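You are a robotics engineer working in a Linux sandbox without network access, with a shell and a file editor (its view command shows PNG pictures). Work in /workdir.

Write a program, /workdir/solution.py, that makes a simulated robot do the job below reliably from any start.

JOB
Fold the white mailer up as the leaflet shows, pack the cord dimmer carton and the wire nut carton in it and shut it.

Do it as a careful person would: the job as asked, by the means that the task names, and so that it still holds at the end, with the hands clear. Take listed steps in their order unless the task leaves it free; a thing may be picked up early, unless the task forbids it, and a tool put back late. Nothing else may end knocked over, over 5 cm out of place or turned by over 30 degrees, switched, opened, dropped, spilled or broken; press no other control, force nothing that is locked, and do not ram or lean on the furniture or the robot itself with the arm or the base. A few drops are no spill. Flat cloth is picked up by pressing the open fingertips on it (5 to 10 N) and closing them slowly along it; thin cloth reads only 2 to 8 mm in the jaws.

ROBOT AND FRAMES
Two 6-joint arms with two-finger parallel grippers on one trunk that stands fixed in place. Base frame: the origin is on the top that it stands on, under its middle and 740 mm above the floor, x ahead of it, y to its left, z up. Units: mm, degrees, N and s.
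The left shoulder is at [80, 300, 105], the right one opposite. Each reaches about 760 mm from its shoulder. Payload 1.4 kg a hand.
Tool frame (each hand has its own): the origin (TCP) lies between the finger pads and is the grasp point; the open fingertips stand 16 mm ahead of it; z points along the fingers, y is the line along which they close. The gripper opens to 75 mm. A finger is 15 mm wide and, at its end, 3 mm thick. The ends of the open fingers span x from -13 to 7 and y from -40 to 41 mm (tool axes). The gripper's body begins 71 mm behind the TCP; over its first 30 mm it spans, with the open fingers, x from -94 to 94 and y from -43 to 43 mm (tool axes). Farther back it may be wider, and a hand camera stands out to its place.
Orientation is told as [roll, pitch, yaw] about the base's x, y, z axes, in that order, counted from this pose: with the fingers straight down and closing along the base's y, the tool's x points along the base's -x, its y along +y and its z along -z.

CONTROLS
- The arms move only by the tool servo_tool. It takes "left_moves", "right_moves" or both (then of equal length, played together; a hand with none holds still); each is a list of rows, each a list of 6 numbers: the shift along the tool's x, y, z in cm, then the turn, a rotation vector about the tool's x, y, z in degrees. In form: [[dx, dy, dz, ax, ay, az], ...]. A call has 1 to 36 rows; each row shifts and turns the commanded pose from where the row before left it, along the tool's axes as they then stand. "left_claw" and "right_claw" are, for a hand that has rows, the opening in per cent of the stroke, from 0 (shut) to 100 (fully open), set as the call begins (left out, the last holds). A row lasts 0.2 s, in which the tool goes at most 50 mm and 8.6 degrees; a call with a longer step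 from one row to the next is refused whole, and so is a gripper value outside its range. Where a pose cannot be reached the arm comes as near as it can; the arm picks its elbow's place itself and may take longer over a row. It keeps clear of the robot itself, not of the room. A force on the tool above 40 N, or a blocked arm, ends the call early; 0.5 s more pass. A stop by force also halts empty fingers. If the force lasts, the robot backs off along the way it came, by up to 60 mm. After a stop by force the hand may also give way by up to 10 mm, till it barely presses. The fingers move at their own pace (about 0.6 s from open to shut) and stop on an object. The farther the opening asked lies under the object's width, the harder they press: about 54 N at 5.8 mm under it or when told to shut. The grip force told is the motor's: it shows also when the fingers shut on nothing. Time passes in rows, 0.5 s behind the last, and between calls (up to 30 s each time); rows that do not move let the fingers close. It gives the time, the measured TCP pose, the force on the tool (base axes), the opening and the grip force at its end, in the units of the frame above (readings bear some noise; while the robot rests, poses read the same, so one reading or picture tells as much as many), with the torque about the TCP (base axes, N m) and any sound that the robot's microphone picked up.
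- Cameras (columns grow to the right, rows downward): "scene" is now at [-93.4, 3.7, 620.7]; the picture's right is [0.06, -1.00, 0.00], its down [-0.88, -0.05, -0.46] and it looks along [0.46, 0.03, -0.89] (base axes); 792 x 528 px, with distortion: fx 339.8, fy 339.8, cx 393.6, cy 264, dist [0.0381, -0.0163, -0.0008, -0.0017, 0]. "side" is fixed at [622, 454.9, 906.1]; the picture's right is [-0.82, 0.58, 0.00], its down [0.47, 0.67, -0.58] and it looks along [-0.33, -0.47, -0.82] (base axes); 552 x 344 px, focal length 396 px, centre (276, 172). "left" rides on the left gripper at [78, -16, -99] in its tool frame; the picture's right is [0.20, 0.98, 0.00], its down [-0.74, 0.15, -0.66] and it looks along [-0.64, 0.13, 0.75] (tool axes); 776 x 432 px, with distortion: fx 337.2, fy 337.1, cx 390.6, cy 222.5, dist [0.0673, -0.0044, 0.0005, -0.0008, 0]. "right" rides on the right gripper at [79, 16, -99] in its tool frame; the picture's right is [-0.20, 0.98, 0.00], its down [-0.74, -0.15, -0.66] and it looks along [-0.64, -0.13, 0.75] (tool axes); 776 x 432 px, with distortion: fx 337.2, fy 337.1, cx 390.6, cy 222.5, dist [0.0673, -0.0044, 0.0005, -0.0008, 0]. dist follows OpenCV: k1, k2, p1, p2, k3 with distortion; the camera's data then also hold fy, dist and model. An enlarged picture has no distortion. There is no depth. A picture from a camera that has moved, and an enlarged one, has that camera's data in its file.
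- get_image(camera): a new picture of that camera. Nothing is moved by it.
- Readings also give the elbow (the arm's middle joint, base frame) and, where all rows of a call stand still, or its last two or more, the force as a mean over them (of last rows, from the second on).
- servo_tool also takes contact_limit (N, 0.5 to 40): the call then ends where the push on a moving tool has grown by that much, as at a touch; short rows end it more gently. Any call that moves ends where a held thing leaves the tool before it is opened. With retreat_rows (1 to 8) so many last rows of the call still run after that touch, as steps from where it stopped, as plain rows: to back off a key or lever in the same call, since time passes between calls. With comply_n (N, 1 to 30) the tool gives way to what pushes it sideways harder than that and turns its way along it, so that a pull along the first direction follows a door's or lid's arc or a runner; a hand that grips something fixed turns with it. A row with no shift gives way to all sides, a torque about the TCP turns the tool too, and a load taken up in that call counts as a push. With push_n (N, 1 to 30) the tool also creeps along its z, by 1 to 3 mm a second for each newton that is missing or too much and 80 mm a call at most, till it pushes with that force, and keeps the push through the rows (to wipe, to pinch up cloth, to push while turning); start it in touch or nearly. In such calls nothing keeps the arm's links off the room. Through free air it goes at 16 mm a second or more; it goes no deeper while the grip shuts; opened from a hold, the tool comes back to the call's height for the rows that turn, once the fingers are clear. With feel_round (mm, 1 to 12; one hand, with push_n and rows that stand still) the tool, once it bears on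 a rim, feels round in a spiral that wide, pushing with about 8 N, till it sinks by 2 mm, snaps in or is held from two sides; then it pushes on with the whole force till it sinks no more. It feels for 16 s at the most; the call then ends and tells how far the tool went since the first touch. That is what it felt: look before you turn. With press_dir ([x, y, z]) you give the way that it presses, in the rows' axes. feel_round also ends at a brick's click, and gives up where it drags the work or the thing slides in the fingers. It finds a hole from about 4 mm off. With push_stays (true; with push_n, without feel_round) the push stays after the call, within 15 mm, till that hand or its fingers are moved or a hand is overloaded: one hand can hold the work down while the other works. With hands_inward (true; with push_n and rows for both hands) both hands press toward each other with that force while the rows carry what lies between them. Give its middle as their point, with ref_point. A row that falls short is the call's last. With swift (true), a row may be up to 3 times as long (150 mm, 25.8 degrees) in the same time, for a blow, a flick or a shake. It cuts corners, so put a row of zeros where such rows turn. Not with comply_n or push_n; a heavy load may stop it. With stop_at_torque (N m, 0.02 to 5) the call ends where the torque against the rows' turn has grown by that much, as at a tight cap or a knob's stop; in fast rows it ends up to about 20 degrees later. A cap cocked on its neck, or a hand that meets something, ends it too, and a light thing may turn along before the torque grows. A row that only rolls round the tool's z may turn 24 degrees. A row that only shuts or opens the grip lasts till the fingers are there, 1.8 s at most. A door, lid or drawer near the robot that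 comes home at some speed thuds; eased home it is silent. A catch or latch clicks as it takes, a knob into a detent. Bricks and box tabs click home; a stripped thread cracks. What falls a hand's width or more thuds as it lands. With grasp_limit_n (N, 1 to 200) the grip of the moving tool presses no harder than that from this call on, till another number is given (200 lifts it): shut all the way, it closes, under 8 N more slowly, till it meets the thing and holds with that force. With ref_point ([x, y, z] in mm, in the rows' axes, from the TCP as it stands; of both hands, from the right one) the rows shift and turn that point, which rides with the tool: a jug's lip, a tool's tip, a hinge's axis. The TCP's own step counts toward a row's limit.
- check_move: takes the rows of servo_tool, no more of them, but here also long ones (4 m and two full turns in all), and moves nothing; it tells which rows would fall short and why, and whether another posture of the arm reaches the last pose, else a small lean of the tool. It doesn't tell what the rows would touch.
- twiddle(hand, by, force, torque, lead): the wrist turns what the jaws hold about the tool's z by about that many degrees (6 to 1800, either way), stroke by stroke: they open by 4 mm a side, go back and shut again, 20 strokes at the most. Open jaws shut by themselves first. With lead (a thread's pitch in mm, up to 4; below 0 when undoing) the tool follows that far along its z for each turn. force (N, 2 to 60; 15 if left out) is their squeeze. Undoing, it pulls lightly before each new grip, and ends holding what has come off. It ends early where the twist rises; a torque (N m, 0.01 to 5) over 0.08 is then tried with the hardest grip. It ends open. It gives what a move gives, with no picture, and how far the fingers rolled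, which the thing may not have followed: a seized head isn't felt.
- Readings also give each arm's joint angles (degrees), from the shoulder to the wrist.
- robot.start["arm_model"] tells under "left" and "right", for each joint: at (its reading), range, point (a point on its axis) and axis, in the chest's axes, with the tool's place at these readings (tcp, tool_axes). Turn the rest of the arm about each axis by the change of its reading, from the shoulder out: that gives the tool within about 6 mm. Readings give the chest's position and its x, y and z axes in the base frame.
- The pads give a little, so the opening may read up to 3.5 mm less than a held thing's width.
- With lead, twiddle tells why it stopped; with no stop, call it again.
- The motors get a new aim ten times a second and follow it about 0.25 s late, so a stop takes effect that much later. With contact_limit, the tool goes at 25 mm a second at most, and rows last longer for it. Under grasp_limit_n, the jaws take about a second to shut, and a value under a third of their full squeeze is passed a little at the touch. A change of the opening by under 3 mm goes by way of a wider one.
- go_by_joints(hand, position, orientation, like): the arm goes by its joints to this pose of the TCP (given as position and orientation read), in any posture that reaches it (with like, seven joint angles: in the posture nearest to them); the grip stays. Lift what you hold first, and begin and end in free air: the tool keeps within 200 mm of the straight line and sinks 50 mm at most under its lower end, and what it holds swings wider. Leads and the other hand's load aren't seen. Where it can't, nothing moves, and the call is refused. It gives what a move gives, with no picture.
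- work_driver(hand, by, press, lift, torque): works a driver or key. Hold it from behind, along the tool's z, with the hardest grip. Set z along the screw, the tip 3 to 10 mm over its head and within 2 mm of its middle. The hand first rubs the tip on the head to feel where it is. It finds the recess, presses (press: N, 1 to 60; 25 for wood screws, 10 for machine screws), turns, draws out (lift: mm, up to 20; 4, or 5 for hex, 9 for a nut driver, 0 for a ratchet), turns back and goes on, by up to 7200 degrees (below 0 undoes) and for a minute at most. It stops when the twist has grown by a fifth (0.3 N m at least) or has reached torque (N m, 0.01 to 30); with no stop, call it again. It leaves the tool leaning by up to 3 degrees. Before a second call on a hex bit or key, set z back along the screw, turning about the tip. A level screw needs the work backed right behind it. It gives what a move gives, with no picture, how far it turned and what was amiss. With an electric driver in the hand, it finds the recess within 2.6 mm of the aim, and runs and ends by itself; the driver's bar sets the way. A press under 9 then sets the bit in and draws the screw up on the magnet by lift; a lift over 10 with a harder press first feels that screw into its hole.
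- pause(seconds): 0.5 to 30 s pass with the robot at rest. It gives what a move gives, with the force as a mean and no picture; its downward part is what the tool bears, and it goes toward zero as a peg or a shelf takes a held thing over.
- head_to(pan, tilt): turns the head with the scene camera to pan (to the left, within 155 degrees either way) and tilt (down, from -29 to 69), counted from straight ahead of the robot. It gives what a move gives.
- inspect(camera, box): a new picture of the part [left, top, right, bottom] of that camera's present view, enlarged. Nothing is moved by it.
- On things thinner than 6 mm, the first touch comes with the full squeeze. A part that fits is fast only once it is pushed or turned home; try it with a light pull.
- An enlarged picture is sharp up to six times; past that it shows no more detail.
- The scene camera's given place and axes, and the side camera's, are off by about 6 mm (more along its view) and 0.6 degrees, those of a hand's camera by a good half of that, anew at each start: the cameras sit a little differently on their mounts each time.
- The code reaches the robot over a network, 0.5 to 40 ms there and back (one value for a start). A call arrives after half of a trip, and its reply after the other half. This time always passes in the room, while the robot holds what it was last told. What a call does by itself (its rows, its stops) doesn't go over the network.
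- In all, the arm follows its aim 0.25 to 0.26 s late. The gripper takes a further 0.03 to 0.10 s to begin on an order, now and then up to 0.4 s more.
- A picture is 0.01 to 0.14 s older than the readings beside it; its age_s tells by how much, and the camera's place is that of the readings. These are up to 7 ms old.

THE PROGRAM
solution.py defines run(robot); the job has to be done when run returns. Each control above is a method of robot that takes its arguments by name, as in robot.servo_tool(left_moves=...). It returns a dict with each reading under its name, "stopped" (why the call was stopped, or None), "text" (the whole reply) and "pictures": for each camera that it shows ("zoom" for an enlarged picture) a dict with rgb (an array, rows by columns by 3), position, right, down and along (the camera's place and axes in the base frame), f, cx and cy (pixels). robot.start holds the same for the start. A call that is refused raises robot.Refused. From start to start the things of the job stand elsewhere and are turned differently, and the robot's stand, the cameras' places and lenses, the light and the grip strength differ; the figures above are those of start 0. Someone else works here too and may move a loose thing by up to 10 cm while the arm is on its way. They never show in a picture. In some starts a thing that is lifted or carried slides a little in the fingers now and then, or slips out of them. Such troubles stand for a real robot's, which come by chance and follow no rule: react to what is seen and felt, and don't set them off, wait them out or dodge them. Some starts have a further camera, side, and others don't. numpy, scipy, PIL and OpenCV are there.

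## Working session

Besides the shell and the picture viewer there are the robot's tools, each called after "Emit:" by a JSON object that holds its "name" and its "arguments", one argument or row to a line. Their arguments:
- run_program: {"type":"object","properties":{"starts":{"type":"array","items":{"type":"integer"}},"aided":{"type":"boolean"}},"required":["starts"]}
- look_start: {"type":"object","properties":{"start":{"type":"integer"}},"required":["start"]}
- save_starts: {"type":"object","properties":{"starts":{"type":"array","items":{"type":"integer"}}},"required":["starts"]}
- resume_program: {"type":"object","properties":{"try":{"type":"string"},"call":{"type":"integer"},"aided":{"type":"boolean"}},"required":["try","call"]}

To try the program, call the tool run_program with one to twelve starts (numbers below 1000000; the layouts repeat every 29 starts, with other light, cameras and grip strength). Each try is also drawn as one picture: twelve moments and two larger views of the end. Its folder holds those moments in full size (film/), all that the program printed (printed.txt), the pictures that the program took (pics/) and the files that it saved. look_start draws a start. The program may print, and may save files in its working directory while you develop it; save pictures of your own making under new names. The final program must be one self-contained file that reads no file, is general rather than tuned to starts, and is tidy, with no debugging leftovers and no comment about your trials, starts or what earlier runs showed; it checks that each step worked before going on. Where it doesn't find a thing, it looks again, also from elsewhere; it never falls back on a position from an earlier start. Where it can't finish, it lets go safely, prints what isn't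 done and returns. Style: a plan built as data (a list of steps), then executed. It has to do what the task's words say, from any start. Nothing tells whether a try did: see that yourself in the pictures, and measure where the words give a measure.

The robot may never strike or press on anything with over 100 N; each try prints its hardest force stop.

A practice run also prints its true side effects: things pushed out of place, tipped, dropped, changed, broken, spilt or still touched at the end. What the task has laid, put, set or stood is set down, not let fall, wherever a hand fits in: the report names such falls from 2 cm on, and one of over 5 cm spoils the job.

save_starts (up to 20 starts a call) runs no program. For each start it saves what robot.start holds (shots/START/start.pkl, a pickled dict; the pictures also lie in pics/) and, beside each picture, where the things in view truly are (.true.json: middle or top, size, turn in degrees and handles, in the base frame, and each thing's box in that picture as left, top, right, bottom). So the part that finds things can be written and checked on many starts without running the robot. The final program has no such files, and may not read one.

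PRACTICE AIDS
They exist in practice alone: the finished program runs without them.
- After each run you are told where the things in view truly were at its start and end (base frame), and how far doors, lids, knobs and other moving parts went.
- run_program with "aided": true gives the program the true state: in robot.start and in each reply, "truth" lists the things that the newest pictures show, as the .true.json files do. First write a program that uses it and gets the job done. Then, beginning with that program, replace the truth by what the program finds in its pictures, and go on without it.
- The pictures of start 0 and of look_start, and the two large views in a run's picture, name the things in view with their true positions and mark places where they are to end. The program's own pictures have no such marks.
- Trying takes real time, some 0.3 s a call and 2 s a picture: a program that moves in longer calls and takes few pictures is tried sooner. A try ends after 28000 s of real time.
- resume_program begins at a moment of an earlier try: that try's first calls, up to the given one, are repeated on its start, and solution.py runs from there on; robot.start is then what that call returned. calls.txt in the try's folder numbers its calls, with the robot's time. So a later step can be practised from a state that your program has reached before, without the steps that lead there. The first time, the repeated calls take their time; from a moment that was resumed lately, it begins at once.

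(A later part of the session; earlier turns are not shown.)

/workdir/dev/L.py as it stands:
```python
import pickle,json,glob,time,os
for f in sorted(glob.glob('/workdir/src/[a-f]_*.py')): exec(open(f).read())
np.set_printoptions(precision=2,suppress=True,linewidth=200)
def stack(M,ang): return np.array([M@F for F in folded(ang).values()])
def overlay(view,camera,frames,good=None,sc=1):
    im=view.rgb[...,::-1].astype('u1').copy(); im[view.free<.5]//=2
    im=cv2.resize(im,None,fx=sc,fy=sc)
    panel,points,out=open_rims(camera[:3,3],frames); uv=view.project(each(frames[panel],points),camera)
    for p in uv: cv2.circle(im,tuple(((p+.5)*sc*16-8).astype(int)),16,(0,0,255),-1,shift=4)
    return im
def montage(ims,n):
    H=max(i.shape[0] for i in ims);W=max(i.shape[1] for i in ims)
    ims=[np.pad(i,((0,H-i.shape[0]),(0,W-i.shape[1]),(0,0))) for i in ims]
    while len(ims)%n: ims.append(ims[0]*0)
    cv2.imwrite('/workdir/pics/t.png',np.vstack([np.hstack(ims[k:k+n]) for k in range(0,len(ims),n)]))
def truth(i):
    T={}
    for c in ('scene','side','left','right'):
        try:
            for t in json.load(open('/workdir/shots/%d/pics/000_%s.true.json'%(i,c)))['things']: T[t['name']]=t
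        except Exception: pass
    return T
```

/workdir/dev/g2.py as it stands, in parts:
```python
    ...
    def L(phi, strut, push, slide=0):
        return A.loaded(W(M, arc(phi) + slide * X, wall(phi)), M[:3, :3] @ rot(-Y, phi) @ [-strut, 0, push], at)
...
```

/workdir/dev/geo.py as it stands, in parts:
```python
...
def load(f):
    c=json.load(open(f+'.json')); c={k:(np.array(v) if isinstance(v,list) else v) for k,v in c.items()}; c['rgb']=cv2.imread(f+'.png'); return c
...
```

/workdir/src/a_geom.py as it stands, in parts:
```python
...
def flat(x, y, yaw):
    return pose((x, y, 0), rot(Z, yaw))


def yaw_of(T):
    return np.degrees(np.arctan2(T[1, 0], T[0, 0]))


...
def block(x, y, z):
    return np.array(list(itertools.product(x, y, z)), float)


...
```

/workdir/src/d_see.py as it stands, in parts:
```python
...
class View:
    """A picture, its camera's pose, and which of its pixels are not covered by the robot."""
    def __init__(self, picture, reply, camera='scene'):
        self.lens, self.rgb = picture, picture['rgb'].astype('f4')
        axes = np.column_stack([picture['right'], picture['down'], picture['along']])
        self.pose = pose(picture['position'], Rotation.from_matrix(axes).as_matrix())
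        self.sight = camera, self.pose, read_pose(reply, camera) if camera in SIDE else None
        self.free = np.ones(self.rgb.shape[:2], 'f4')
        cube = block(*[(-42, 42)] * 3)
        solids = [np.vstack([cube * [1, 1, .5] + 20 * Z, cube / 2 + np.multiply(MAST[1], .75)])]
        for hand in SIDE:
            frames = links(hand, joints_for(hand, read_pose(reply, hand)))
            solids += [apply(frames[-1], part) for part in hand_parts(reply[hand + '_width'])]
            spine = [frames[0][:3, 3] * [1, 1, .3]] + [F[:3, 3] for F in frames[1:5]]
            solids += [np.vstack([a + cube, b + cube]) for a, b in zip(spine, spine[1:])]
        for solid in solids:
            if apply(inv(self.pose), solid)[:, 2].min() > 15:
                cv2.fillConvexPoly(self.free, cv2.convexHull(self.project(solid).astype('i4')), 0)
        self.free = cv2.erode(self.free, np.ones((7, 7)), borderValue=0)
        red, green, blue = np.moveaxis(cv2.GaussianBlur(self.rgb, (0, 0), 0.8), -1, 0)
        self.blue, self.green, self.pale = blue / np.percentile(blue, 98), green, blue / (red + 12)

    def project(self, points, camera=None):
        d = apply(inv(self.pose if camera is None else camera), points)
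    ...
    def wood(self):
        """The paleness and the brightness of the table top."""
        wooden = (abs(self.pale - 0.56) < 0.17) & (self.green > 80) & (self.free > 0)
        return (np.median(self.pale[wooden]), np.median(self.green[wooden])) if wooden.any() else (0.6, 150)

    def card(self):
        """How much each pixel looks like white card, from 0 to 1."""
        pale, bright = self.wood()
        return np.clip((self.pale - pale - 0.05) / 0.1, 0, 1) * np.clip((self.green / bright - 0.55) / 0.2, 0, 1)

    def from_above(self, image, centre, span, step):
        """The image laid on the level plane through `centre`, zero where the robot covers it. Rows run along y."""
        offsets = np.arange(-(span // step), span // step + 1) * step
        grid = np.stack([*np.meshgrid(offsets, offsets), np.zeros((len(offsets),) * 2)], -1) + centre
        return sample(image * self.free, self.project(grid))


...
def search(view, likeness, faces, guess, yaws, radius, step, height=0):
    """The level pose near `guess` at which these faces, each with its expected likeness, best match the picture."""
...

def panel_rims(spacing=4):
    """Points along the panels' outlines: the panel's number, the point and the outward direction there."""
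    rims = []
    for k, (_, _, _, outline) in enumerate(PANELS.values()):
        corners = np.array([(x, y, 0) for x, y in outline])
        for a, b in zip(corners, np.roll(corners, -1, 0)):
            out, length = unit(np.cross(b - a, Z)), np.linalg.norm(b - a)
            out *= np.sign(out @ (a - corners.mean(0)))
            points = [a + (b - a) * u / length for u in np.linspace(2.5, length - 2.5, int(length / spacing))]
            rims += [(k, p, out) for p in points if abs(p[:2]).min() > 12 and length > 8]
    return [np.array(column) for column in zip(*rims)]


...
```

View /workdir/pics/t.png

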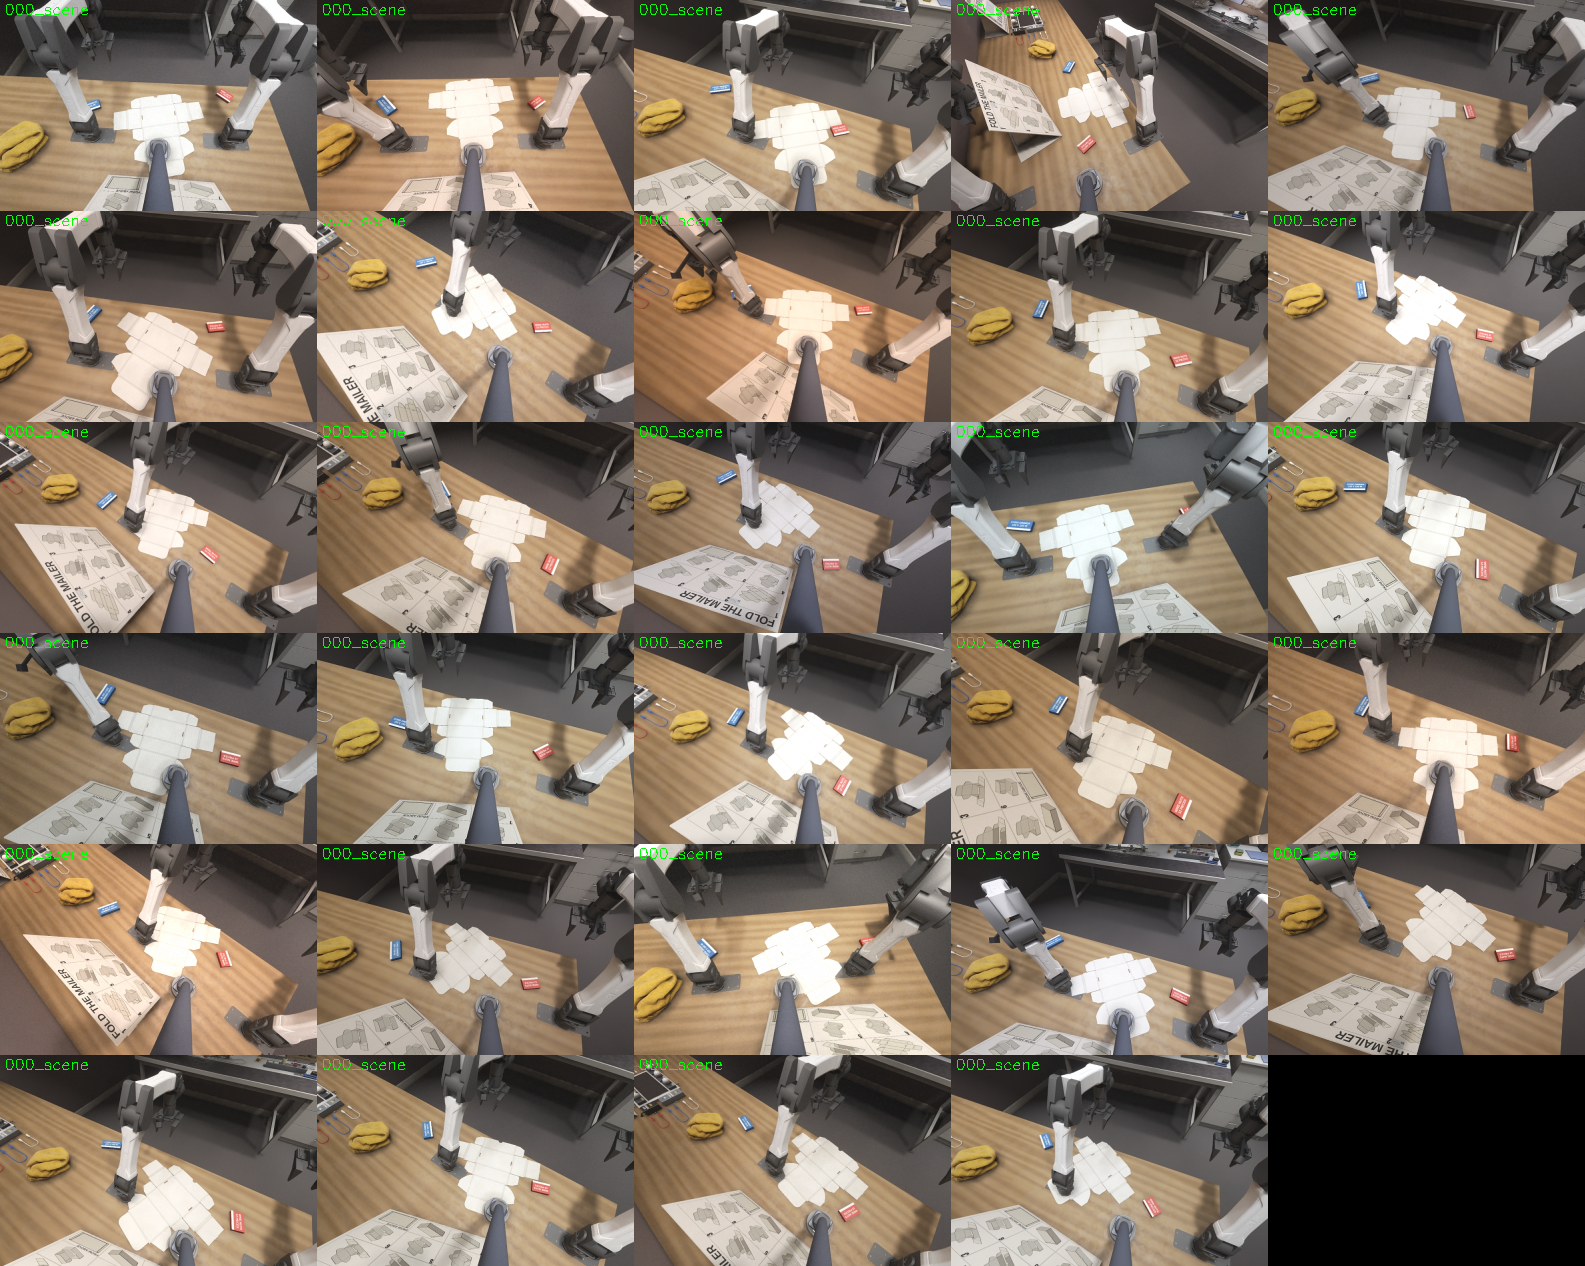

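```bash
cd /workdir && for d in runs/015_* runs/036_*; do echo $d; ls -l --time-style=full-iso $d | awk '{print $7,$9}' | tr '\n' ';'; echo; ls -l --time-style=full-iso $d/pics | awk '{print $7}' | sed -n '2p;$p' | tr '\n' ' '; tail -1 $d/calls.txt; done; nproc; free -g; for d in runs/06[0-4]_*; do echo $d; ls -l --time-style=full-iso $d | awk '{print $7,$9}' | tr '\n' ';'; echo; tail -1 $d/calls.txt; done; cat runs/060_start1/printed.txt | cut -c1-250 | head -70
```

```text
runs/015_start1
 ;16:24:31.944939084 cal.pkl;00:00:00.000000000 calls.txt;16:24:41.176938669 film;00:00:00.000000000 film.png;16:27:34.545178928 fit.pkl;16:24:28.549956442 pics;16:21:53.566638551 printed.txt;16:21:53.049978418 solution.py;
00:00:00.000000000 00:00:00.000000000 98 122.7 s servo_tool
runs/015_start30
 ;16:24:29.748939182 cal.pkl;00:00:00.000000000 calls.txt;16:24:38.380938795 film;00:00:00.000000000 film.png;16:27:38.598586528 fit.pkl;16:24:26.545099822 pics;16:21:54.739374547 printed.txt;16:21:54.251943997 solution.py;
00:00:00.000000000 00:00:00.000000000 98 122.6 s servo_tool
runs/036_start1
 ;18:55:01.503496529 aims.pkl;00:00:00.000000000 calls.txt;18:55:08.888533245 film;00:00:00.000000000 film.png;18:55:01.502771129 log.pkl;18:54:16.634273664 pics;18:54:16.584535594 printed.txt;18:54:16.087800616 solution.py;
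00:00:00.000000000 00:00:00.000000000 31 42.2 s servo_tool
runs/036_start30
 ;18:55:02.423700625 aims.pkl;00:00:00.000000000 calls.txt;18:55:10.056533192 film;00:00:00.000000000 film.png;18:55:02.422543868 log.pkl;18:54:16.316368367 pics;18:54:16.280492554 printed.txt;18:54:15.692426683 solution.py;
00:00:00.000000000 00:00:00.000000000 31 41.9 s servo_tool
runs/036_start59
 ;18:55:01.570114564 aims.pkl;00:00:00.000000000 calls.txt;18:55:09.576533214 film;00:00:00.000000000 film.png;18:55:01.568951922 log.pkl;18:54:16.768535585 pics;18:54:16.718738036 printed.txt;18:54:16.218218571 solution.py;
00:00:00.000000000 00:00:00.000000000 31 42.2 s servo_tool
2
               total        used        free      shared  buff/cache   available
Mem:               3           0           3           0           0           3
Swap:              0           0           0
runs/060_start1
 ;21:06:49.074682805 aims.pkl;00:00:00.000000000 calls.txt;21:07:13.018987324 film;00:00:00.000000000 film.png;21:06:49.072225082 log.pkl;21:06:52.731271718 pics;21:06:50.382988340 printed.txt;21:01:16.848152311 solution.py;
202 332.8 s get_image
runs/061_start1
 ;21:24:20.817448086 aims.pkl;00:00:00.000000000 calls.txt;21:24:48.870939907 film;00:00:00.000000000 film.png;21:24:20.816855238 log.pkl;21:24:22.135166457 pics;21:24:22.214941104 printed.txt;21:17:07.485378529 solution.py;
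235 370.9 s get_image
runs/062_start1
 ;21:28:40.205084861 aims.pkl;00:00:00.000000000 calls.txt;21:29:00.774928594 film;00:00:00.000000000 film.png;21:28:40.203830085 log.pkl;21:28:42.797078216 pics;21:28:41.498929460 printed.txt;21:26:22.915924746 solution.py;
276 421.6 s get_image
runs/063_start1
 ;21:36:06.601891482 aims.pkl;00:00:00.000000000 calls.txt;21:36:47.362907640 film;00:00:00.000000000 film.png;21:35:53.063313952 log.pkl;21:36:09.123590911 pics;21:36:07.882909413 printed.txt;21:31:23.631009123 solution.py;
343 483.2 s get_image
runs/064_start1
 ;21:50:29.026870740 aims.pkl;00:00:00.000000000 calls.txt;21:50:48.198869879 film;00:00:00.000000000 film.png;21:50:23.157018694 log.pkl;21:50:32.345324645 pics;21:50:30.262870685 printed.txt;21:48:40.585206622 solution.py;
343 484.4 s get_image
restored /workdir/runs/042_start1/aims.pkl 119.4
LOOK t119.4 M ([287.0, -3.0, 2.0], -90.0, 0) frwa=69.9 bawa=69.2
held t143.3 l [  9.8 -35.8  25.5] lag [ 9.2 -1.5  4. ] [ 0.2 -2.   0.4] F [ 4.9  0.9 10.7] w 0.0 40.5  M ([287.0, -3.0, 2.0], -90.0, 0) frwa=149.8 lefrea=-32.9 rifrea=-32.9 bawa=69.2
LOOK t145.9 M ([287.0, -3.0, 2.0], -90.0, 0) frwa=89.1 rifrea=-15.3 lefrea=-15.3 bawa=69.2
back t156.6 l [-34.8 -58.7  27.8] lag [ 0.9 -2.2 -0.7] [-0.5 -0.1  0.4] F [ 0.8 -2.3  0. ] w 0.0 40.4  M ([287.0, -3.0, 2.0], -90.0, 0) lebaea=146.0 bawa=70.9 lefrea=-15.2 rifrea=-15.2 frwa=89.1
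front t180.4 l [ 43.1 -58.   38.2] lag [ 5.6 -1.3  1.4] [-0.3 -1.1  0.9] F [ 2.6 -2.1 -0.1] w 1.9 57.0  M ([282.0, -3.0, 2.0], -89.0, 0) lefrea=149.2 frwa=85.8 lebaea=86.7 rifrea=-15.2 bawa=69.3
LOOK t192.5 M ([283.0, -3.0, 2.0], -89.0, 0) lefrea=88.5 lebaea=86.7 rifrea=-15.2 frwa=85.1 bawa=69.3
back t210.2 r [-34.6  60.5  27.6] lag [ 1.1  4.  -0.9] [ 0.8 -0.2 -0.4] F [ 0.6  2.3 -0.5] w 0.0 43.2  M ([282.0, -3.0, 2.0], -89.0, 0) ribaea=146.5 bawa=70.9 rifrea=-15.2 frwa=85.1 lefrea=88.4 lebaea=86.7
front t233.9 r [41.8 58.1 37.4] lag [4.3 1.4 0.6] [ 0.4 -0.9 -1.1] F [ 0.8 -0.9 -1.2] w 1.9 56.8  M ([279.0, -3.0, 3.0], -90.0, 1) rifrea=148.9 frwa=85.2 leouwa=-3.1 ribaea=87.0 lefrea=88.3 lebaea=86.6 bawa=68.0
LOOK t246.2 M ([279.0, -3.0, 2.0], -90.0, 0) rifrea=88.4 ribaea=87.0 lefrea=88.3 lebaea=86.6 frwa=84.7 bawa=68.0
LOOK t249.5 M ([279.0, -3.0, 2.0], -90.0, 0) rifrea=88.3 ribaea=87.0 lefrea=88.3 lebaea=86.6
grip t255.5 r [ 90.4 -66.9  98.4] lag [-0.4 -0.9 -0.5] [-0.  -0.1 -0.3] F [ 0.2  0.3 -0.3] w 2.2 57.0  M ([279.0, -3.0, 2.0], -90.0, 0) ribaea=87.0 bawa=68.4 rifrea=88.3 lefrea=88.3
tilt t256.9 r [ 62.7 -75.4 107.5] lag [ 0.2 -0.1 -3. ] [-0.7  0.1 -0.3] F [1.  0.7 0.5] w 2.2 56.8  M ([277.0, -3.0, 9.0], -90.0, 4) ribaea=87.0 bawa=82.4 rifrea=88.2 riouwa=3.8
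press t260.2 r [ 63.1 -67.9 100.5] lag [ 4.1 19.5 30.8] [ 9.  -4.   3.8] F [ 1.1 -0.5 16.9] w 2.2 56.4  M ([277.0, -3.0, 2.0], -90.0, 0) leinwa=4.5 lewato=5.0 li=4.2 ribaea=87.0 leouwa=8.4 bawa=80.6 rifrea=88.2 lefrea=88.3 lebaea=86.6
raising t261.7 l [-11.5 184.6  48.4] lag [ 0.5  1.6 -1.6] [ 0.7 -0.6 -0. ] F [ 1.2  0.8 -0.8] w 0.0 39.4  M ([277.0, -3.0, 2.0], -90.0, 0) leinwa=9.5 lewato=10.4 li=4.9 ribaea=87.0 leouwa=20.9 bawa=79.7 lefrea=88.3 lebaea=86.6 rifrea=88.2
raised t265.2 l [-11.6  70.6 110.5] lag [ 0.4  2.6 -1.5] [ 0.8 -0.3  0.2] F [0.4 2.2 0.4] w 0.0 39.3  M ([277.0, -3.0, 2.0], -90.0, 0) leinwa=11.6 lewato=13.8 li=5.4 ribaea=87.0 lefrea=90.1 leouwa=90.4 lebaea=90.2 bawa=79.3 frwa=84.7
over t268.1 l [-1.1 66.9 63.1] lag [-1.1 -3.2  1.6] [-0.9  0.1 -0. ] F [-0.9  0.7  2. ] w 50.2 0.0  M ([278.0, -3.0, 2.0], -90.0, 0) lewato=62.4 leinwa=29.6 leouwa=90.4 lefrea=90.1 lebaea=90.4 li=5.6 ribaea=87.0 frwa=84.6 bawa=79.3
down t270.5 l [10.6 63.9 24.9] lag [ 1.6 -2.1  2.9] [-0.6 -0.8  0.1] F [-0.7  0.7  2.3] w 50.2 0.8  M ([278.0, -3.0, 2.0], -91.0, 0) leinwa=40.4 leouwa=90.3 lewato=95.4 lebaea=89.8 lefrea=89.8 bawa=90.9 ribaea=87.0 frwa=84.8
squeeze t273.1 l [10.4 84.4 21.8] lag [ 1.4 -0.6  0.8] [ 0.1 -0.9  0.1] F [-0.5 -0.2  4.2] w 8.4 56.8  M ([278.0, -3.0, 2.0], -90.0, 0) leinwa=111.0 leouwa=90.0 lebaea=89.5 lewato=69.1 lefrea=89.5 ribaea=86.9 bawa=91.0 frwa=85.2
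  TEXT heard: click
slid t275.4 l [13.4 85.4 14.1] lag [4.4 0.4 4.1] [ 0.2 -1.7 -0.1] F [-3.7  1.5 11.3] w 9.4 10.6  M ([278.0, -3.0, 2.0], -90.0, 0) leouwa=90.2 leinwa=99.8 lebaea=89.7 lefrea=89.8 lewato=80.5 ribaea=86.9 bawa=91.1 frwa=85.2
home t282.4 l [-4.4 81.6 62.8] lag [16.9  2.5 12.7] [ 1.4 -5.7 -0.9] F [ 0.6  0.4 20.1] w 0.0 40.6  M ([277.0, -3.0, 2.0], -90.0, 0) lewato=91.6 leinwa=87.7 leouwa=89.6 lefrea=89.4 lebaea=89.5 ribaea=86.9 frwa=85.2 bawa=91.1
back t284.7 r [ 62.4 -66.3 106.1] lag [-1.9 -0.3  0.4] [ 0.1  0.4 -0.3] F [-1.2 -0.4  0.7] w 2.2 57.4  M ([278.0, -3.0, 2.0], -90.0, 0) lewato=92.2 leinwa=87.1 leouwa=89.5 lefrea=89.4 lebaea=89.4 ribaea=86.9 frwa=85.2 bawa=84.2
LOOK t291.1 M ([278.0, -3.0, 2.0], -90.0, 0) lewato=92.2 rifrea=88.2 leouwa=89.5 ribaea=86.9 lefrea=89.4 leinwa=87.1 lebaea=89.4
grip t297.1 l [ 57.9  64.8 106.7] lag [-0.9 -1.2  0.5] [-0.1  0.2  0. ] F [-0.6 -0.4  0.5] w 2.4 57.0  M ([275.0, -3.0, 2.0], -89.0, 0) lewato=92.2 lebaea=89.4 leinwa=87.1 leouwa=89.5 bawa=84.3 lefrea=89.4
tilt t298.1 l [ 57.9  75.  110. ] lag [-1.  -0.4 -0.8] [0.5 0.  0.1] F [1.2 0.5 1. ] w 2.4 57.3  M ([276.0, -2.0, 9.0], -89.0, 5) lewato=92.2 lebaea=89.4 leinwa=87.1 leouwa=89.5 bawa=84.3 lefrea=89.4
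press t301.6 l [ 58.   67.3 101.9] lag [  4.8 -20.   32.4] [-8.8 -4.8 -4.2] F [ 0.2 -0.6 16.9] w 2.4 56.8  M ([275.0, -2.0, 3.0], -90.0, 2) riinwa=4.1 riwato=4.5 lewato=92.2 li=4.1 lebaea=89.4 riouwa=7.2 leinwa=87.1 leouwa=89.5 bawa=84.3 lefrea=89.4
raising t303.1 r [ -12.4 -183.7   46.7] lag [-0.4 -0.7 -3.3] [-0.7 -0.6  0.1] F [ 1.5 -1.3 -1.3] w 0.0 41.2  M ([274.0, -1.0, 4.0], -90.0, 2) riinwa=9.4 riwato=10.3 lewato=92.2 li=4.5 lebaea=89.4 riouwa=19.7 leinwa=87.1 leouwa=89.5 bawa=84.3 rifrea=8
raised t306.6 r [-11.3 -70.5 110.6] lag [ 0.7 -2.5 -1.4] [-0.8 -0.4 -0. ] F [ 0.1 -1.3 -0.6] w 0.0 41.5  M ([274.0, -1.0, 4.0], -90.0, 2) riinwa=11.1 riwato=13.2 lewato=92.2 li=4.7 lebaea=89.4 rifrea=90.1 riouwa=90.4 leinwa=87.1 leouwa=89.5 ribaea=90
over t309.5 r [  0.  -66.4  63.5] lag [0.  3.8 2. ] [ 0.9 -0.2  0.1] F [-1.1  0.2  2.5] w 50.4 0.1  M ([274.0, -1.0, 4.0], -90.0, 2) riwato=79.9 riinwa=10.8 riouwa=90.3 rifrea=89.9 ribaea=89.9 lewato=92.2 li=4.8 lebaea=89.4 frwa=85.2 leinwa=87.1
down t312.4 r [ 11.6 -64.7  22.8] lag [2.6 1.3 0.8] [ 0.1 -0.7 -0.3] F [-0.2 -0.6  0.9] w 49.7 0.2  M ([275.0, -1.0, 2.0], -90.0, 0) riinwa=42.4 riouwa=90.1 ribaea=89.6 riwato=96.1 rifrea=89.6 lewato=91.9 bawa=89.6 lebaea=89.4 frwa=85.3 leinwa=87.5
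squeeze t314.6 r [ 12.2 -84.2  22.6] lag [3.2 0.8 1.6] [-0.1 -1.1 -0.5] F [-1.6 -0.4  1.3] w 8.4 57.0  M ([274.0, -1.0, 2.0], -90.0, 0) riinwa=110.3 riouwa=90.0 ribaea=89.5 riwato=69.8 rifrea=89.5 lewato=91.8 lebaea=89.4 leinwa=87.5 leouwa=89.6
  TEXT heard: click
slid t316.9 r [ 14.  -84.4  15.5] lag [5.  0.6 5.5] [-0.5 -1.7 -0.2] F [-3.4 -2.3 10.9] w 9.4 10.2  M ([274.0, -1.0, 2.0], -90.0, 0) riouwa=90.0 riinwa=99.2 ribaea=89.5 riwato=81.1 rifrea=89.6 lewato=91.8 lebaea=89.4 leinwa=87.5 bawa=89.7
home t323.5 r [ -3.5 -80.5  62.5] lag [17.7 -1.5 12. ] [-1.2 -5.5  0.6] F [ 0.  -0.3 17.1] w 0.0 41.0  M ([274.0, -1.0, 2.0], -90.0, 0) riwato=90.3 riinwa=89.0 riouwa=90.2 rifrea=89.7 ribaea=89.7 lewato=91.8 lebaea=89.4 leinwa=87.5 leouwa=89.5
back t325.9 l [ 60.4  65.  105.9] lag [-3.9 -1.   0.2] [-0.2  0.8  0.1] F [-1.2  4.   4.7] w 2.4 57.0  M ([275.0, -2.0, 2.0], -90.0, 0) riwato=90.4 riinwa=88.9 riouwa=90.1 rifrea=89.6 ribaea=89.6 lewato=91.1 lebaea=89.4 leinwa=88.3 leouwa=89.5
LOOK t332.7 M ([275.0, -2.0, 2.0], -90.0, 0) riwato=90.5 lewato=91.1 riouwa=89.5 rifrea=89.4 leouwa=89.5 riinwa=88.8 ribaea=89.4 lefrea=89.4 leinwa=88.3 lebaea=89.4
```

```bash
cd /workdir && cat > /tmp/c0.py <<'E'
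exec(open('/workdir/dev/L.py').read())
ims=[]
for i in (0,2,5,7,9,12,16,17,19,20,24,27):
    s=pickle.load(open('shots/%d/start.pkl'%i,'rb')); v=View(s['pictures']['scene'],s); T=truth(i)
    for n in ('cord dimmer carton','wire nut carton'):
        u=v.project(np.array(T[n]['centre'])).astype(int); im=np.pad(v.rgb,((40,40),(40,40),(0,0)))[u[1]:u[1]+80,u[0]:u[0]+80]
        ims.append(cv2.resize(im[...,::-1].astype('u1'),None,fx=2.5,fy=2.5,interpolation=cv2.INTER_CUBIC))
montage(ims,8)
E
python3 /tmp/c0.py; ls runs/062_start1/pics | tail; cat runs/062_start1/pics/$(ls runs/062_start1/pics | grep zoom.json | tail -1)
```

```text
308_zoom.json
308_zoom.png
309_side.json
309_side.png
320_scene.json
320_scene.png
321_zoom.json
321_zoom.png
322_side.json
322_side.png
{"position": [-92.5, -1.4, 621.5], "right": [-0.0206, -0.9998, 0.0], "down": [-0.8796, 0.0181, -0.4754], "along": [0.4753, -0.0098, -0.8798], "f": 1104.8, "cx": 413.3, "cy": 408.7, "age_s": 0.024}
```

View /workdir/pics/t.png

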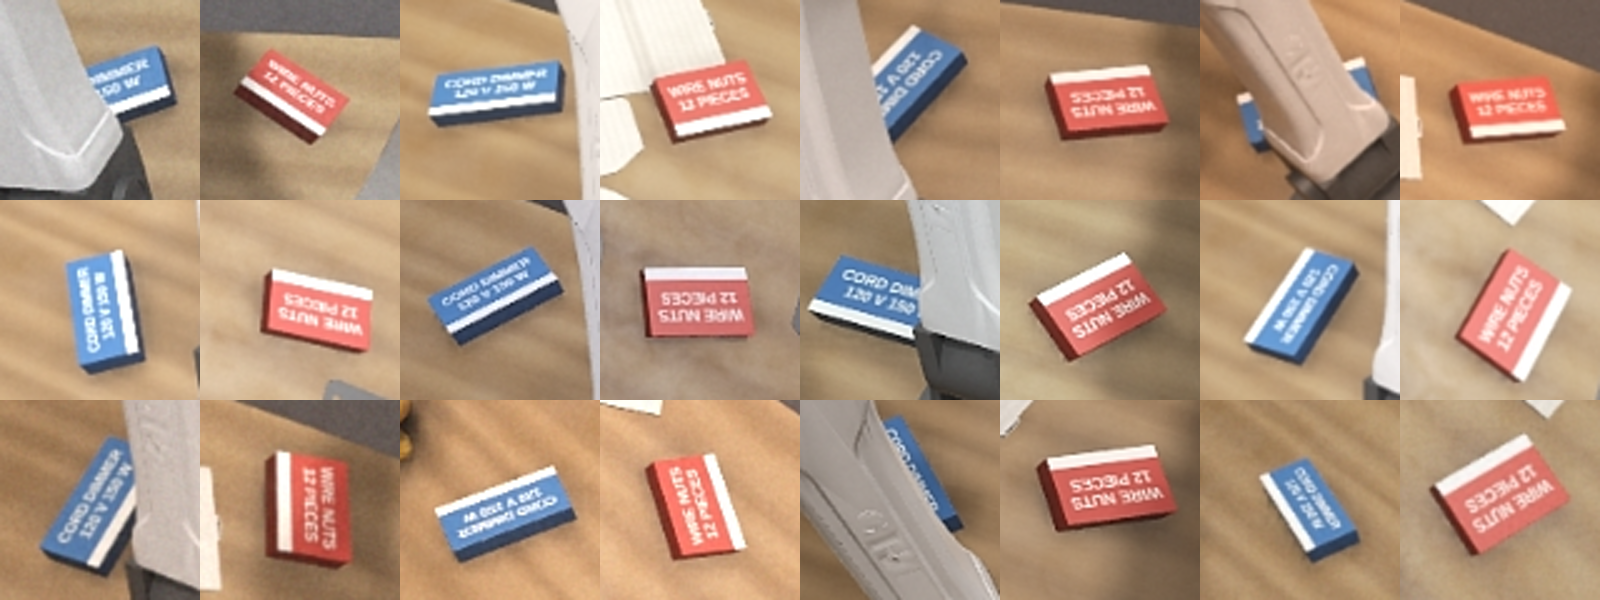

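```bash
cd /workdir && python3 - <<'E'
s=open('src/d_see.py').read()
s=s.replace("""        self.blue, self.green, self.pale = blue / np.percentile(blue, 98), green, blue / (red + 12)
""","""        self.blue, self.green, self.pale = blue / np.percentile(blue, 98), green, blue / (red + 12)
        self.rosy = red * (blue + 8) / (green + 8) ** 2
""")
s=s.replace("""    def from_above(""","""    def tinted(self, colour):
        \"\"\"How much each pixel looks red or blue, from 0 to 1.\"\"\"
        if colour == 'red':
            return np.clip((self.rosy - 1.15) / 0.25, 0, 1) * (self.pale < 0.85)
        return np.clip((self.pale - 1.15) / 0.2, 0, 1) * (self.rosy < 0.95)

    def from_above(""")
s=s.replace("""def panel_rims(""","""def carton_faces(length, width, height):
    \"\"\"A carton is coloured all over, but for its lettering and a white stripe along its top.\"\"\"
    ends = -length / 2, length / 2
    return [(block(ends, (-width / 2, width / 2), (0, height)), 1),
            (block(np.multiply(ends, 0.8), (-0.15 * width, 0.35 * width), [height]), 0.4),
            (block(ends, (-width / 2, -0.3 * width), [height]), -1)]


def panel_rims(""")
open('src/d_see.py','w').write(s)
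E
cat > dev/v5.py <<'E'
exec(open('/workdir/dev/L.py').read())
ims=[]
for i in range(29):
    s=pickle.load(open('shots/%d/start.pkl'%i,'rb')); T=truth(i); o='%2d '%i
    for n,col,size,c,h in (('cord dimmer carton','blue',(110,50,18),(170,400,0),'left'),('wire nut carton','red',(75,48,18),(170,-250,0),'right')):
      for cam in ('scene',h):
        v=View(s['pictures'][cam],s,cam); t0=time.time(); L=v.tinted(col); F=carton_faces(*size)
        sc,C=search(v,L,F,flat(*c),range(0,360,15),330,4,12)
        sc2,C=search(v,L,F,C,range(-12,13,2),8,1.5,12)
        t=T[n]; o+='| %.2f %.2f %5.0f %5.0f %4.0f '%(sc,sc2,*(C[:2,3]-t['centre'][:2]),(yaw_of(C)-t['yaw']+90)%180-90)
        if i in (7,12) : ims.append(cv2.resize(np.dstack([L*255,v.card()*255,v.free*100]).astype('u1'),None,fx=.5,fy=.5))
    print(o,'%.1fs'%(time.time()-t0))
montage(ims,4)
E
python3 dev/v5.py
```

```text
 0 | 0.27 0.19    48   227  -71 | 0.15 0.02   212  -280   24 | 0.44 0.46     4     8    1 | 0.22 0.11   201  -100   83  0.1s
 1 | 0.19 0.22  -182     6   18 | 0.31 0.29   -71    74   55 | 0.48 0.53     9    -2    0 | 0.21 0.12   254  -112    5  0.0s
 2 | 0.27 0.20  -120  -116  -75 | 0.22 0.02   174  -518   36 | 0.49 0.48    13    -0    3 | 0.22 0.12   262  -334    4  0.1s
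 3 | 0.25 0.27  -758   281  -79 | 0.20 0.03  -310   198    9 | 0.57 0.76     7     1   -1 | 0.20 0.08   350  -186   78  0.1s
 4 | 0.28 0.20    25     6  -49 | 0.28 0.19  -210   210  -29 | 0.49 0.45     1   -12    4 | 0.22 0.12   266  -312  -69  0.1s
 5 | 0.27 0.19    -8   196   65 | 0.15 0.02   151  -308  -20 | 0.67 0.77     2    -2    0 | 0.21 0.12   217  -226   22  0.0s
 6 | 0.28 0.18   144    28   78 | 0.25 0.03   234  -534   11 | 0.49 0.52   -10   -18    2 | 0.22 0.12   270  -350   -0  0.1s
 7 | 0.19 0.23    21   -98  -80 | 0.37 0.51    -5     4    3 | 0.55 0.49     4     2    4 | 0.21 0.12   207  -244    9  0.1s
 8 | 0.37 0.36    11    12    1 | 0.17 0.03   230  -456  -54 | 0.44 0.53    18    10    1 | 0.23 0.12   313  -244    4  0.1s
 9 | 0.44 0.31   -10     4    3 | 0.19 0.03   297  -444  -68 | 0.54 0.63    -2   -12    1 | 0.22 0.12   366  -256   33  0.0s
10 | 0.28 0.18   312   168   43 | 0.24 0.03   332  -450  -22 | 0.42 0.47    16    -4   -1 | 0.23 0.12   354  -362   46  0.0s
11 | 0.20 0.19   130    62  -17 | 0.27 0.29  -103    75   39 | 0.61 0.71     4    -9   -1 | 0.22 0.12   348  -258  -54  0.0s
12 | 0.28 0.20  -112  -122   72 | 0.19 0.03   172  -524    1 | 0.55 0.77     0     4   -0 | 0.22 0.12   488  -306   15  0.1s
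13 | 0.41 0.37    13    -4  -10 | 0.19 0.04   153  -260   74 | 0.31 0.26  -130   454   85 | 0.24 0.18    17    24  -76  0.1s
14 | 0.44 0.40    14    24    3 | 0.23 0.02   289  -538   33 | 0.42 0.55     6   -15    2 | 0.23 0.12   407  -326  -73  0.1s
15 | 0.32 0.28    36    26  -88 | 0.27 0.23    10     3    4 | 0.55 0.65     6    -1    3 | 0.21 0.08   344   -51  -89  0.1s
16 | 0.28 0.16   282   278  -48 | 0.19 0.03   280  -370   51 | 0.64 0.69    -4     3    1 | 0.22 0.12   310  -224   -1  0.1s
17 | 0.36 0.34     4    -1    0 | 0.26 0.03   264  -437  -33 | 0.46 0.63    -3   -11    0 | 0.21 0.12   432  -300  -36  0.1s
18 | 0.34 0.27    -2    20   -1 | 0.25 0.02   222  -478  -44 | 0.54 0.60    -8     8    1 | 0.22 0.12   376  -309  -52  0.1s
19 | 0.29 0.22     7    33   35 | 0.17 0.03   254  -384  -42 | 0.44 0.46     2   -20   -2 | 0.23 0.12   251  -198  -64  0.1s
20 | 0.27 0.18   238    20   60 | 0.25 0.03   376  -494   -5 | 0.50 0.62    -6     2    1 | 0.22 0.12   260  -374   79  0.1s
21 | 0.53 0.59    14    12   -1 | 0.17 0.03   291  -446  -73 | 0.56 0.74    12    -3   -0 | 0.23 0.12   340  -274   15  0.1s
22 | 0.26 0.19    50   261    3 | 0.19 0.03   192  -290  -70 | 0.32 0.26  -138   420   -8 | 0.35 0.48    15    -8   -2  0.1s
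23 | 0.31 0.25    44    16  -73 | 0.42 0.48     8     8    4 | 0.64 0.74     1    -6   -1 | 0.22 0.12   312  -214   53  0.0s
24 | 0.20 0.17   272   204   -2 | 0.29 0.21  -110   172   46 | 0.71 0.77    14     1    1 | 0.21 0.11   297  -212   14  0.0s
25 | 0.25 0.21    24    46  -78 | 0.24 0.02   164  -477   40 | 0.38 0.38     4   -22   -5 | 0.23 0.10   318   -74   -7  0.0s
26 | 0.57 0.58    -8     6    2 | 0.22 0.03   272  -460  -71 | 0.54 0.66     2    -1   -1 | 0.21 0.09   306  -114   76  0.1s
27 | 0.42 0.40     0    -2    0 | 0.18 0.03   241  -568   69 | 0.40 0.61    -2    -5    1 | 0.23 0.12   378  -362  -24  0.0s
28 | 0.27 0.21  -130   -90   -7 | 0.24 0.03   164  -486  -76 | 0.40 0.46    10     8    3 | 0.21 0.12   368  -344   87  0.1s
```

```bash
cd /workdir && cat > /tmp/c1.py <<'E'
exec(open('/workdir/dev/L.py').read())
for i in range(0,29,2):
    s=pickle.load(open('shots/%d/start.pkl'%i,'rb')); v=View(s['pictures']['scene'],s); T=truth(i); o='%2d '%i
    wooden = (abs(v.pale - 0.56) < 0.17) & (v.green > 80) & (v.free > 0)
    o+='wood %s rosy %s '%(np.median(v.rgb[wooden],0),np.percentile(v.rosy[wooden],[2,50,98]))
    for n in ('cord dimmer carton','wire nut carton'):
        u=v.project(np.array(T[n]['centre'])).astype(int); sl=np.s_[max(u[1]-25,0):u[1]+25,u[0]-25:u[0]+25]
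        P=v.rgb[sl].reshape(-1,3); f=(v.pale if 'dim' in n else v.rosy)[sl].ravel(); k=np.argsort(-f)[:250]
        o+='| %s pale %.2f rosy %.2f '%(np.median(P[k],0),np.median(v.pale[sl].ravel()[k]),np.median(v.rosy[sl].ravel()[k]))
    print(o, np.percentile(v.pale[:150],[90,99.5]))
E
python3 /tmp/c1.py
```

```text
 0 wood [177. 150. 116.] rosy [0.65 0.88 0.93] | [104. 146. 195.] pale 1.59 rosy 0.90 | [222. 115. 106.] pale 0.46 rosy 1.60  [0.91 0.96]
 2 wood [188. 155. 115.] rosy [0.72 0.87 0.93] | [109.  152.  199.5] pale 1.51 rosy 0.90 | [236. 123. 111.] pale 0.46 rosy 1.59  [0.84 1.1 ]
 4 wood [152. 125.  97.] rosy [0.73 0.89 0.94] | [ 84. 119. 162.] pale 1.62 rosy 0.89 | [201. 106.  99.] pale 0.48 rosy 1.60  [0.88 0.94]
 6 wood [189. 155. 117.] rosy [0.84 0.89 0.98] | [113. 155. 206.] pale 1.50 rosy 0.92 | [239. 119. 109.] pale 0.44 rosy 1.72  [0.84 1.29]
 8 wood [169. 136.  99.] rosy [0.83 0.87 0.92] | [ 84. 122. 168.] pale 1.64 rosy 0.89 | [225. 119. 108.] pale 0.46 rosy 1.60  [0.82 0.94]
10 wood [171. 136. 100.] rosy [0.86 0.9  1.03] | [101. 141. 191.] pale 1.57 rosy 0.92 | [239.  124.5 114. ] pale 0.46 rosy 1.62  [0.81 0.91]
12 wood [154. 126.  98.] rosy [0.85 0.91 0.96] | [ 87. 127. 180.] pale 1.67 rosy 0.92 | [209. 113. 111.] pale 0.51 rosy 1.66  [0.88 1.32]
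14 wood [173. 144. 108.] rosy [0.82 0.87 0.92] | [ 91. 140. 197.] pale 1.78 rosy 0.87 | [231. 122. 115.] pale 0.48 rosy 1.65  [0.86 0.95]
16 wood [172. 147. 112.] rosy [0.7  0.86 0.9 ] | [ 80. 123. 175.] pale 1.78 rosy 0.88 | [179.  81.  74.] pale 0.40 rosy 1.75  [0.88 0.96]
18 wood [168. 133.  96.] rosy [0.83 0.87 0.93] | [ 91. 130. 173.] pale 1.62 rosy 0.88 | [227. 114. 101.] pale 0.42 rosy 1.65  [0.76 0.86]
20 wood [177. 134.  95.] rosy [0.86 0.92 1.06] | [107. 148. 197.] pale 1.58 rosy 0.92 | [251. 120. 106.] pale 0.40 rosy 1.71  [0.75 0.87]
22 wood [190. 156. 116.] rosy [0.83 0.87 0.92] | [101. 145. 197.] pale 1.69 rosy 0.90 | [228. 113.  98.] pale 0.41 rosy 1.65  [0.85 0.95]
24 wood [153. 124.  94.] rosy [0.84 0.89 0.94] | [ 69.   99.  139.5] pale 1.55 rosy 0.91 | [199.5  92.   83. ] pale 0.40 rosy 1.80  [0.83 0.89]
26 wood [165. 136. 101.] rosy [0.82 0.87 0.92] | [ 92. 139. 188.] pale 1.73 rosy 0.85 | [228. 118. 110.] pale 0.46 rosy 1.66  [0.84 0.93]
28 wood [174. 148. 115.] rosy [0.69 0.88 0.93] | [ 96. 145. 197.] pale 1.74 rosy 0.86 | [219. 121. 115.] pale 0.50 rosy 1.60  [0.89 1.  ]
```

```bash
cd /workdir && python3 - <<'E'
s=open('src/d_see.py').read()
s=s.replace("""np.clip((self.rosy - 1.15) / 0.25, 0, 1) * (self.pale < 0.85)
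        return np.clip((self.pale - 1.15) / 0.2, 0, 1) * (self.rosy < 0.95)""","""np.clip((self.rosy - 1.1) / 0.2, 0, 1) * (self.pale < 0.85)
        return np.clip((self.pale / self.wood()[0] - 1.85) / 0.3, 0, 1)""")
s=s.replace("[height]), -1)]","[height]), 0)]")
open('src/d_see.py','w').write(s)
E
python3 dev/v5.py
```

```text
 0 | 0.00 0.01   -14   -28   83 | 0.00 0.00   -12   222  -38 | 0.47 0.49     4     8    1 | 0.00 0.00  -258    24  -32  0.0s
 1 | 0.02 0.02    -2    70   89 | 0.60 0.41    -6     7   -3 | 0.43 0.52     0    -8    0 | 0.00 0.00  -240    12  -16  0.0s
 2 | 0.16 0.13    28    20   -3 | 0.00 0.00  -338  -264   33 | 0.47 0.52    13    -0    1 | 0.00 0.00  -196  -190  -45  0.0s
 3 | 0.00 0.00  -898   250   -5 | 0.00 0.00  -722   718  -50 | 0.55 0.81     7     1   -1 | 0.00 0.00  -144  -322  -32  0.0s
 4 | 0.22 0.21    -8    -2    2 | 0.18 0.12    -4   -18   10 | 0.43 0.44     1   -10    4 | 0.00 0.00  -226  -180   84  0.0s
 5 | 0.00 0.00   -76    12   80 | 0.00 0.00  -266   -50  -52 | 0.69 0.82     2    -2    0 | 0.00 0.00  -298   -82    3  0.1s
 6 | 0.17 0.24    -3   -40   -2 | 0.00 0.00  -226  -486  -20 | 0.42 0.50   -10   -18   -0 | 0.00 0.00  -208  -190    9  0.0s
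 7 | 0.00 0.00   144    98  -70 | 0.21 0.43    -5     4    3 | 0.52 0.49     4     2    4 | 0.00 0.00  -258  -124   48  0.1s
 8 | 0.35 0.33    12     1    1 | 0.00 0.00  -212  -418  -43 | 0.37 0.57    18    11    1 | 0.00 0.00    -6  -284  -17  0.0s
 9 | 0.41 0.38   -12     3    3 | 0.00 0.00  -112  -216    8 | 0.50 0.68    -2   -12    1 | 0.00 0.00   -98  -132  -22  0.1s
10 | 0.33 0.39     4    -5    0 | 0.00 0.00  -120  -180  -40 | 0.27 0.46    20    -4   -1 | 0.00 0.00  -160  -200   72  0.0s
11 | 0.00 0.00    40   234  -13 | 0.37 0.39    -1    11   -2 | 0.61 0.77     4    -8   -1 | 0.00 0.00    -8    32   77  0.0s
12 | 0.35 0.30     5     8    1 | 0.00 0.00  -238  -278  -13 | 0.49 0.80     0     4   -0 | 0.00 0.00   212    -6  -36  0.1s
13 | 0.26 0.28    -4     2   -1 | 0.00 0.00   -84    18  -86 | 0.00 0.00   -21    19   73 | 0.12 0.39     1     4   -2  0.1s
14 | 0.33 0.35    14    24    3 | 0.00 0.00   100  -277   20 | 0.31 0.53     8   -16    2 | 0.00 0.00  -112  -226   86  0.0s
15 | 0.36 0.36    -2    -6   -2 | 0.06 0.06    11     3    4 | 0.46 0.68     6    -1    0 | 0.00 0.00  -184  -168  -19  0.0s
16 | 0.13 0.11    10     2   -1 | 0.00 0.00    52  -292  -73 | 0.62 0.74    -4     3    1 | 0.00 0.00  -178   -88   64  0.0s
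17 | 0.25 0.29     4     0    1 | 0.00 0.00  -196  -398  -79 | 0.41 0.68    -3   -11    0 | 0.00 0.00   -28  -218  -76  0.1s
18 | 0.41 0.34    -4    21   -1 | 0.00 0.00  -200  -228   30 | 0.43 0.61    -8     8    1 | 0.00 0.00  -112  -182  -13  0.1s
19 | 0.05 0.06   -29   -40   86 | 0.00 0.00  -100  -104  -16 | 0.40 0.59    -4    -3    0 | 0.00 0.00  -240   -54  -85  0.0s
20 | 0.50 0.60    -3   -10    2 | 0.00 0.00   138  -228  -51 | 0.49 0.65    -6     2    1 | 0.00 0.00  -254  -450   58  0.0s
21 | 0.49 0.62    14    12    2 | 0.00 0.00  -132  -416   28 | 0.54 0.81    13    -3   -0 | 0.00 0.00   -18  -134   24  0.0s
22 | 0.00 0.00   188   200   18 | 0.00 0.00  -264   -36  -39 | 0.00 0.00  -164   429   28 | 0.26 0.32     4    -8   -2  0.1s
23 | 0.26 0.25     4     3   -4 | 0.42 0.36     2    -2    6 | 0.65 0.79     1    -6    1 | 0.00 0.00  -206  -138   -2  0.0s
24 | 0.00 0.00    76    42   12 | 0.33 0.42     6    -5   -1 | 0.72 0.80    14     0    1 | 0.00 0.00  -174   -88  -41  0.0s
25 | 0.06 0.05     4   -18   -9 | 0.00 0.00  -220  -454    9 | 0.28 0.36     6   -26    0 | 0.00 0.00    78  -349   66  0.0s
26 | 0.58 0.63     2    -2    2 | 0.00 0.00  -116  -456   76 | 0.51 0.71     2    -1   -1 | 0.00 0.00  -170  -210  -32  0.0s
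27 | 0.52 0.55    10   -10   -2 | 0.00 0.00  -124    64   50 | 0.30 0.61     0    -6    0 | 0.00 0.00  -112  -246  -49  0.0s
28 | 0.03 0.03    46    21   89 | 0.00 0.00  -252    -6  -32 | 0.31 0.46    11     7    3 | 0.00 0.00   -78  -196   32  0.0s
```

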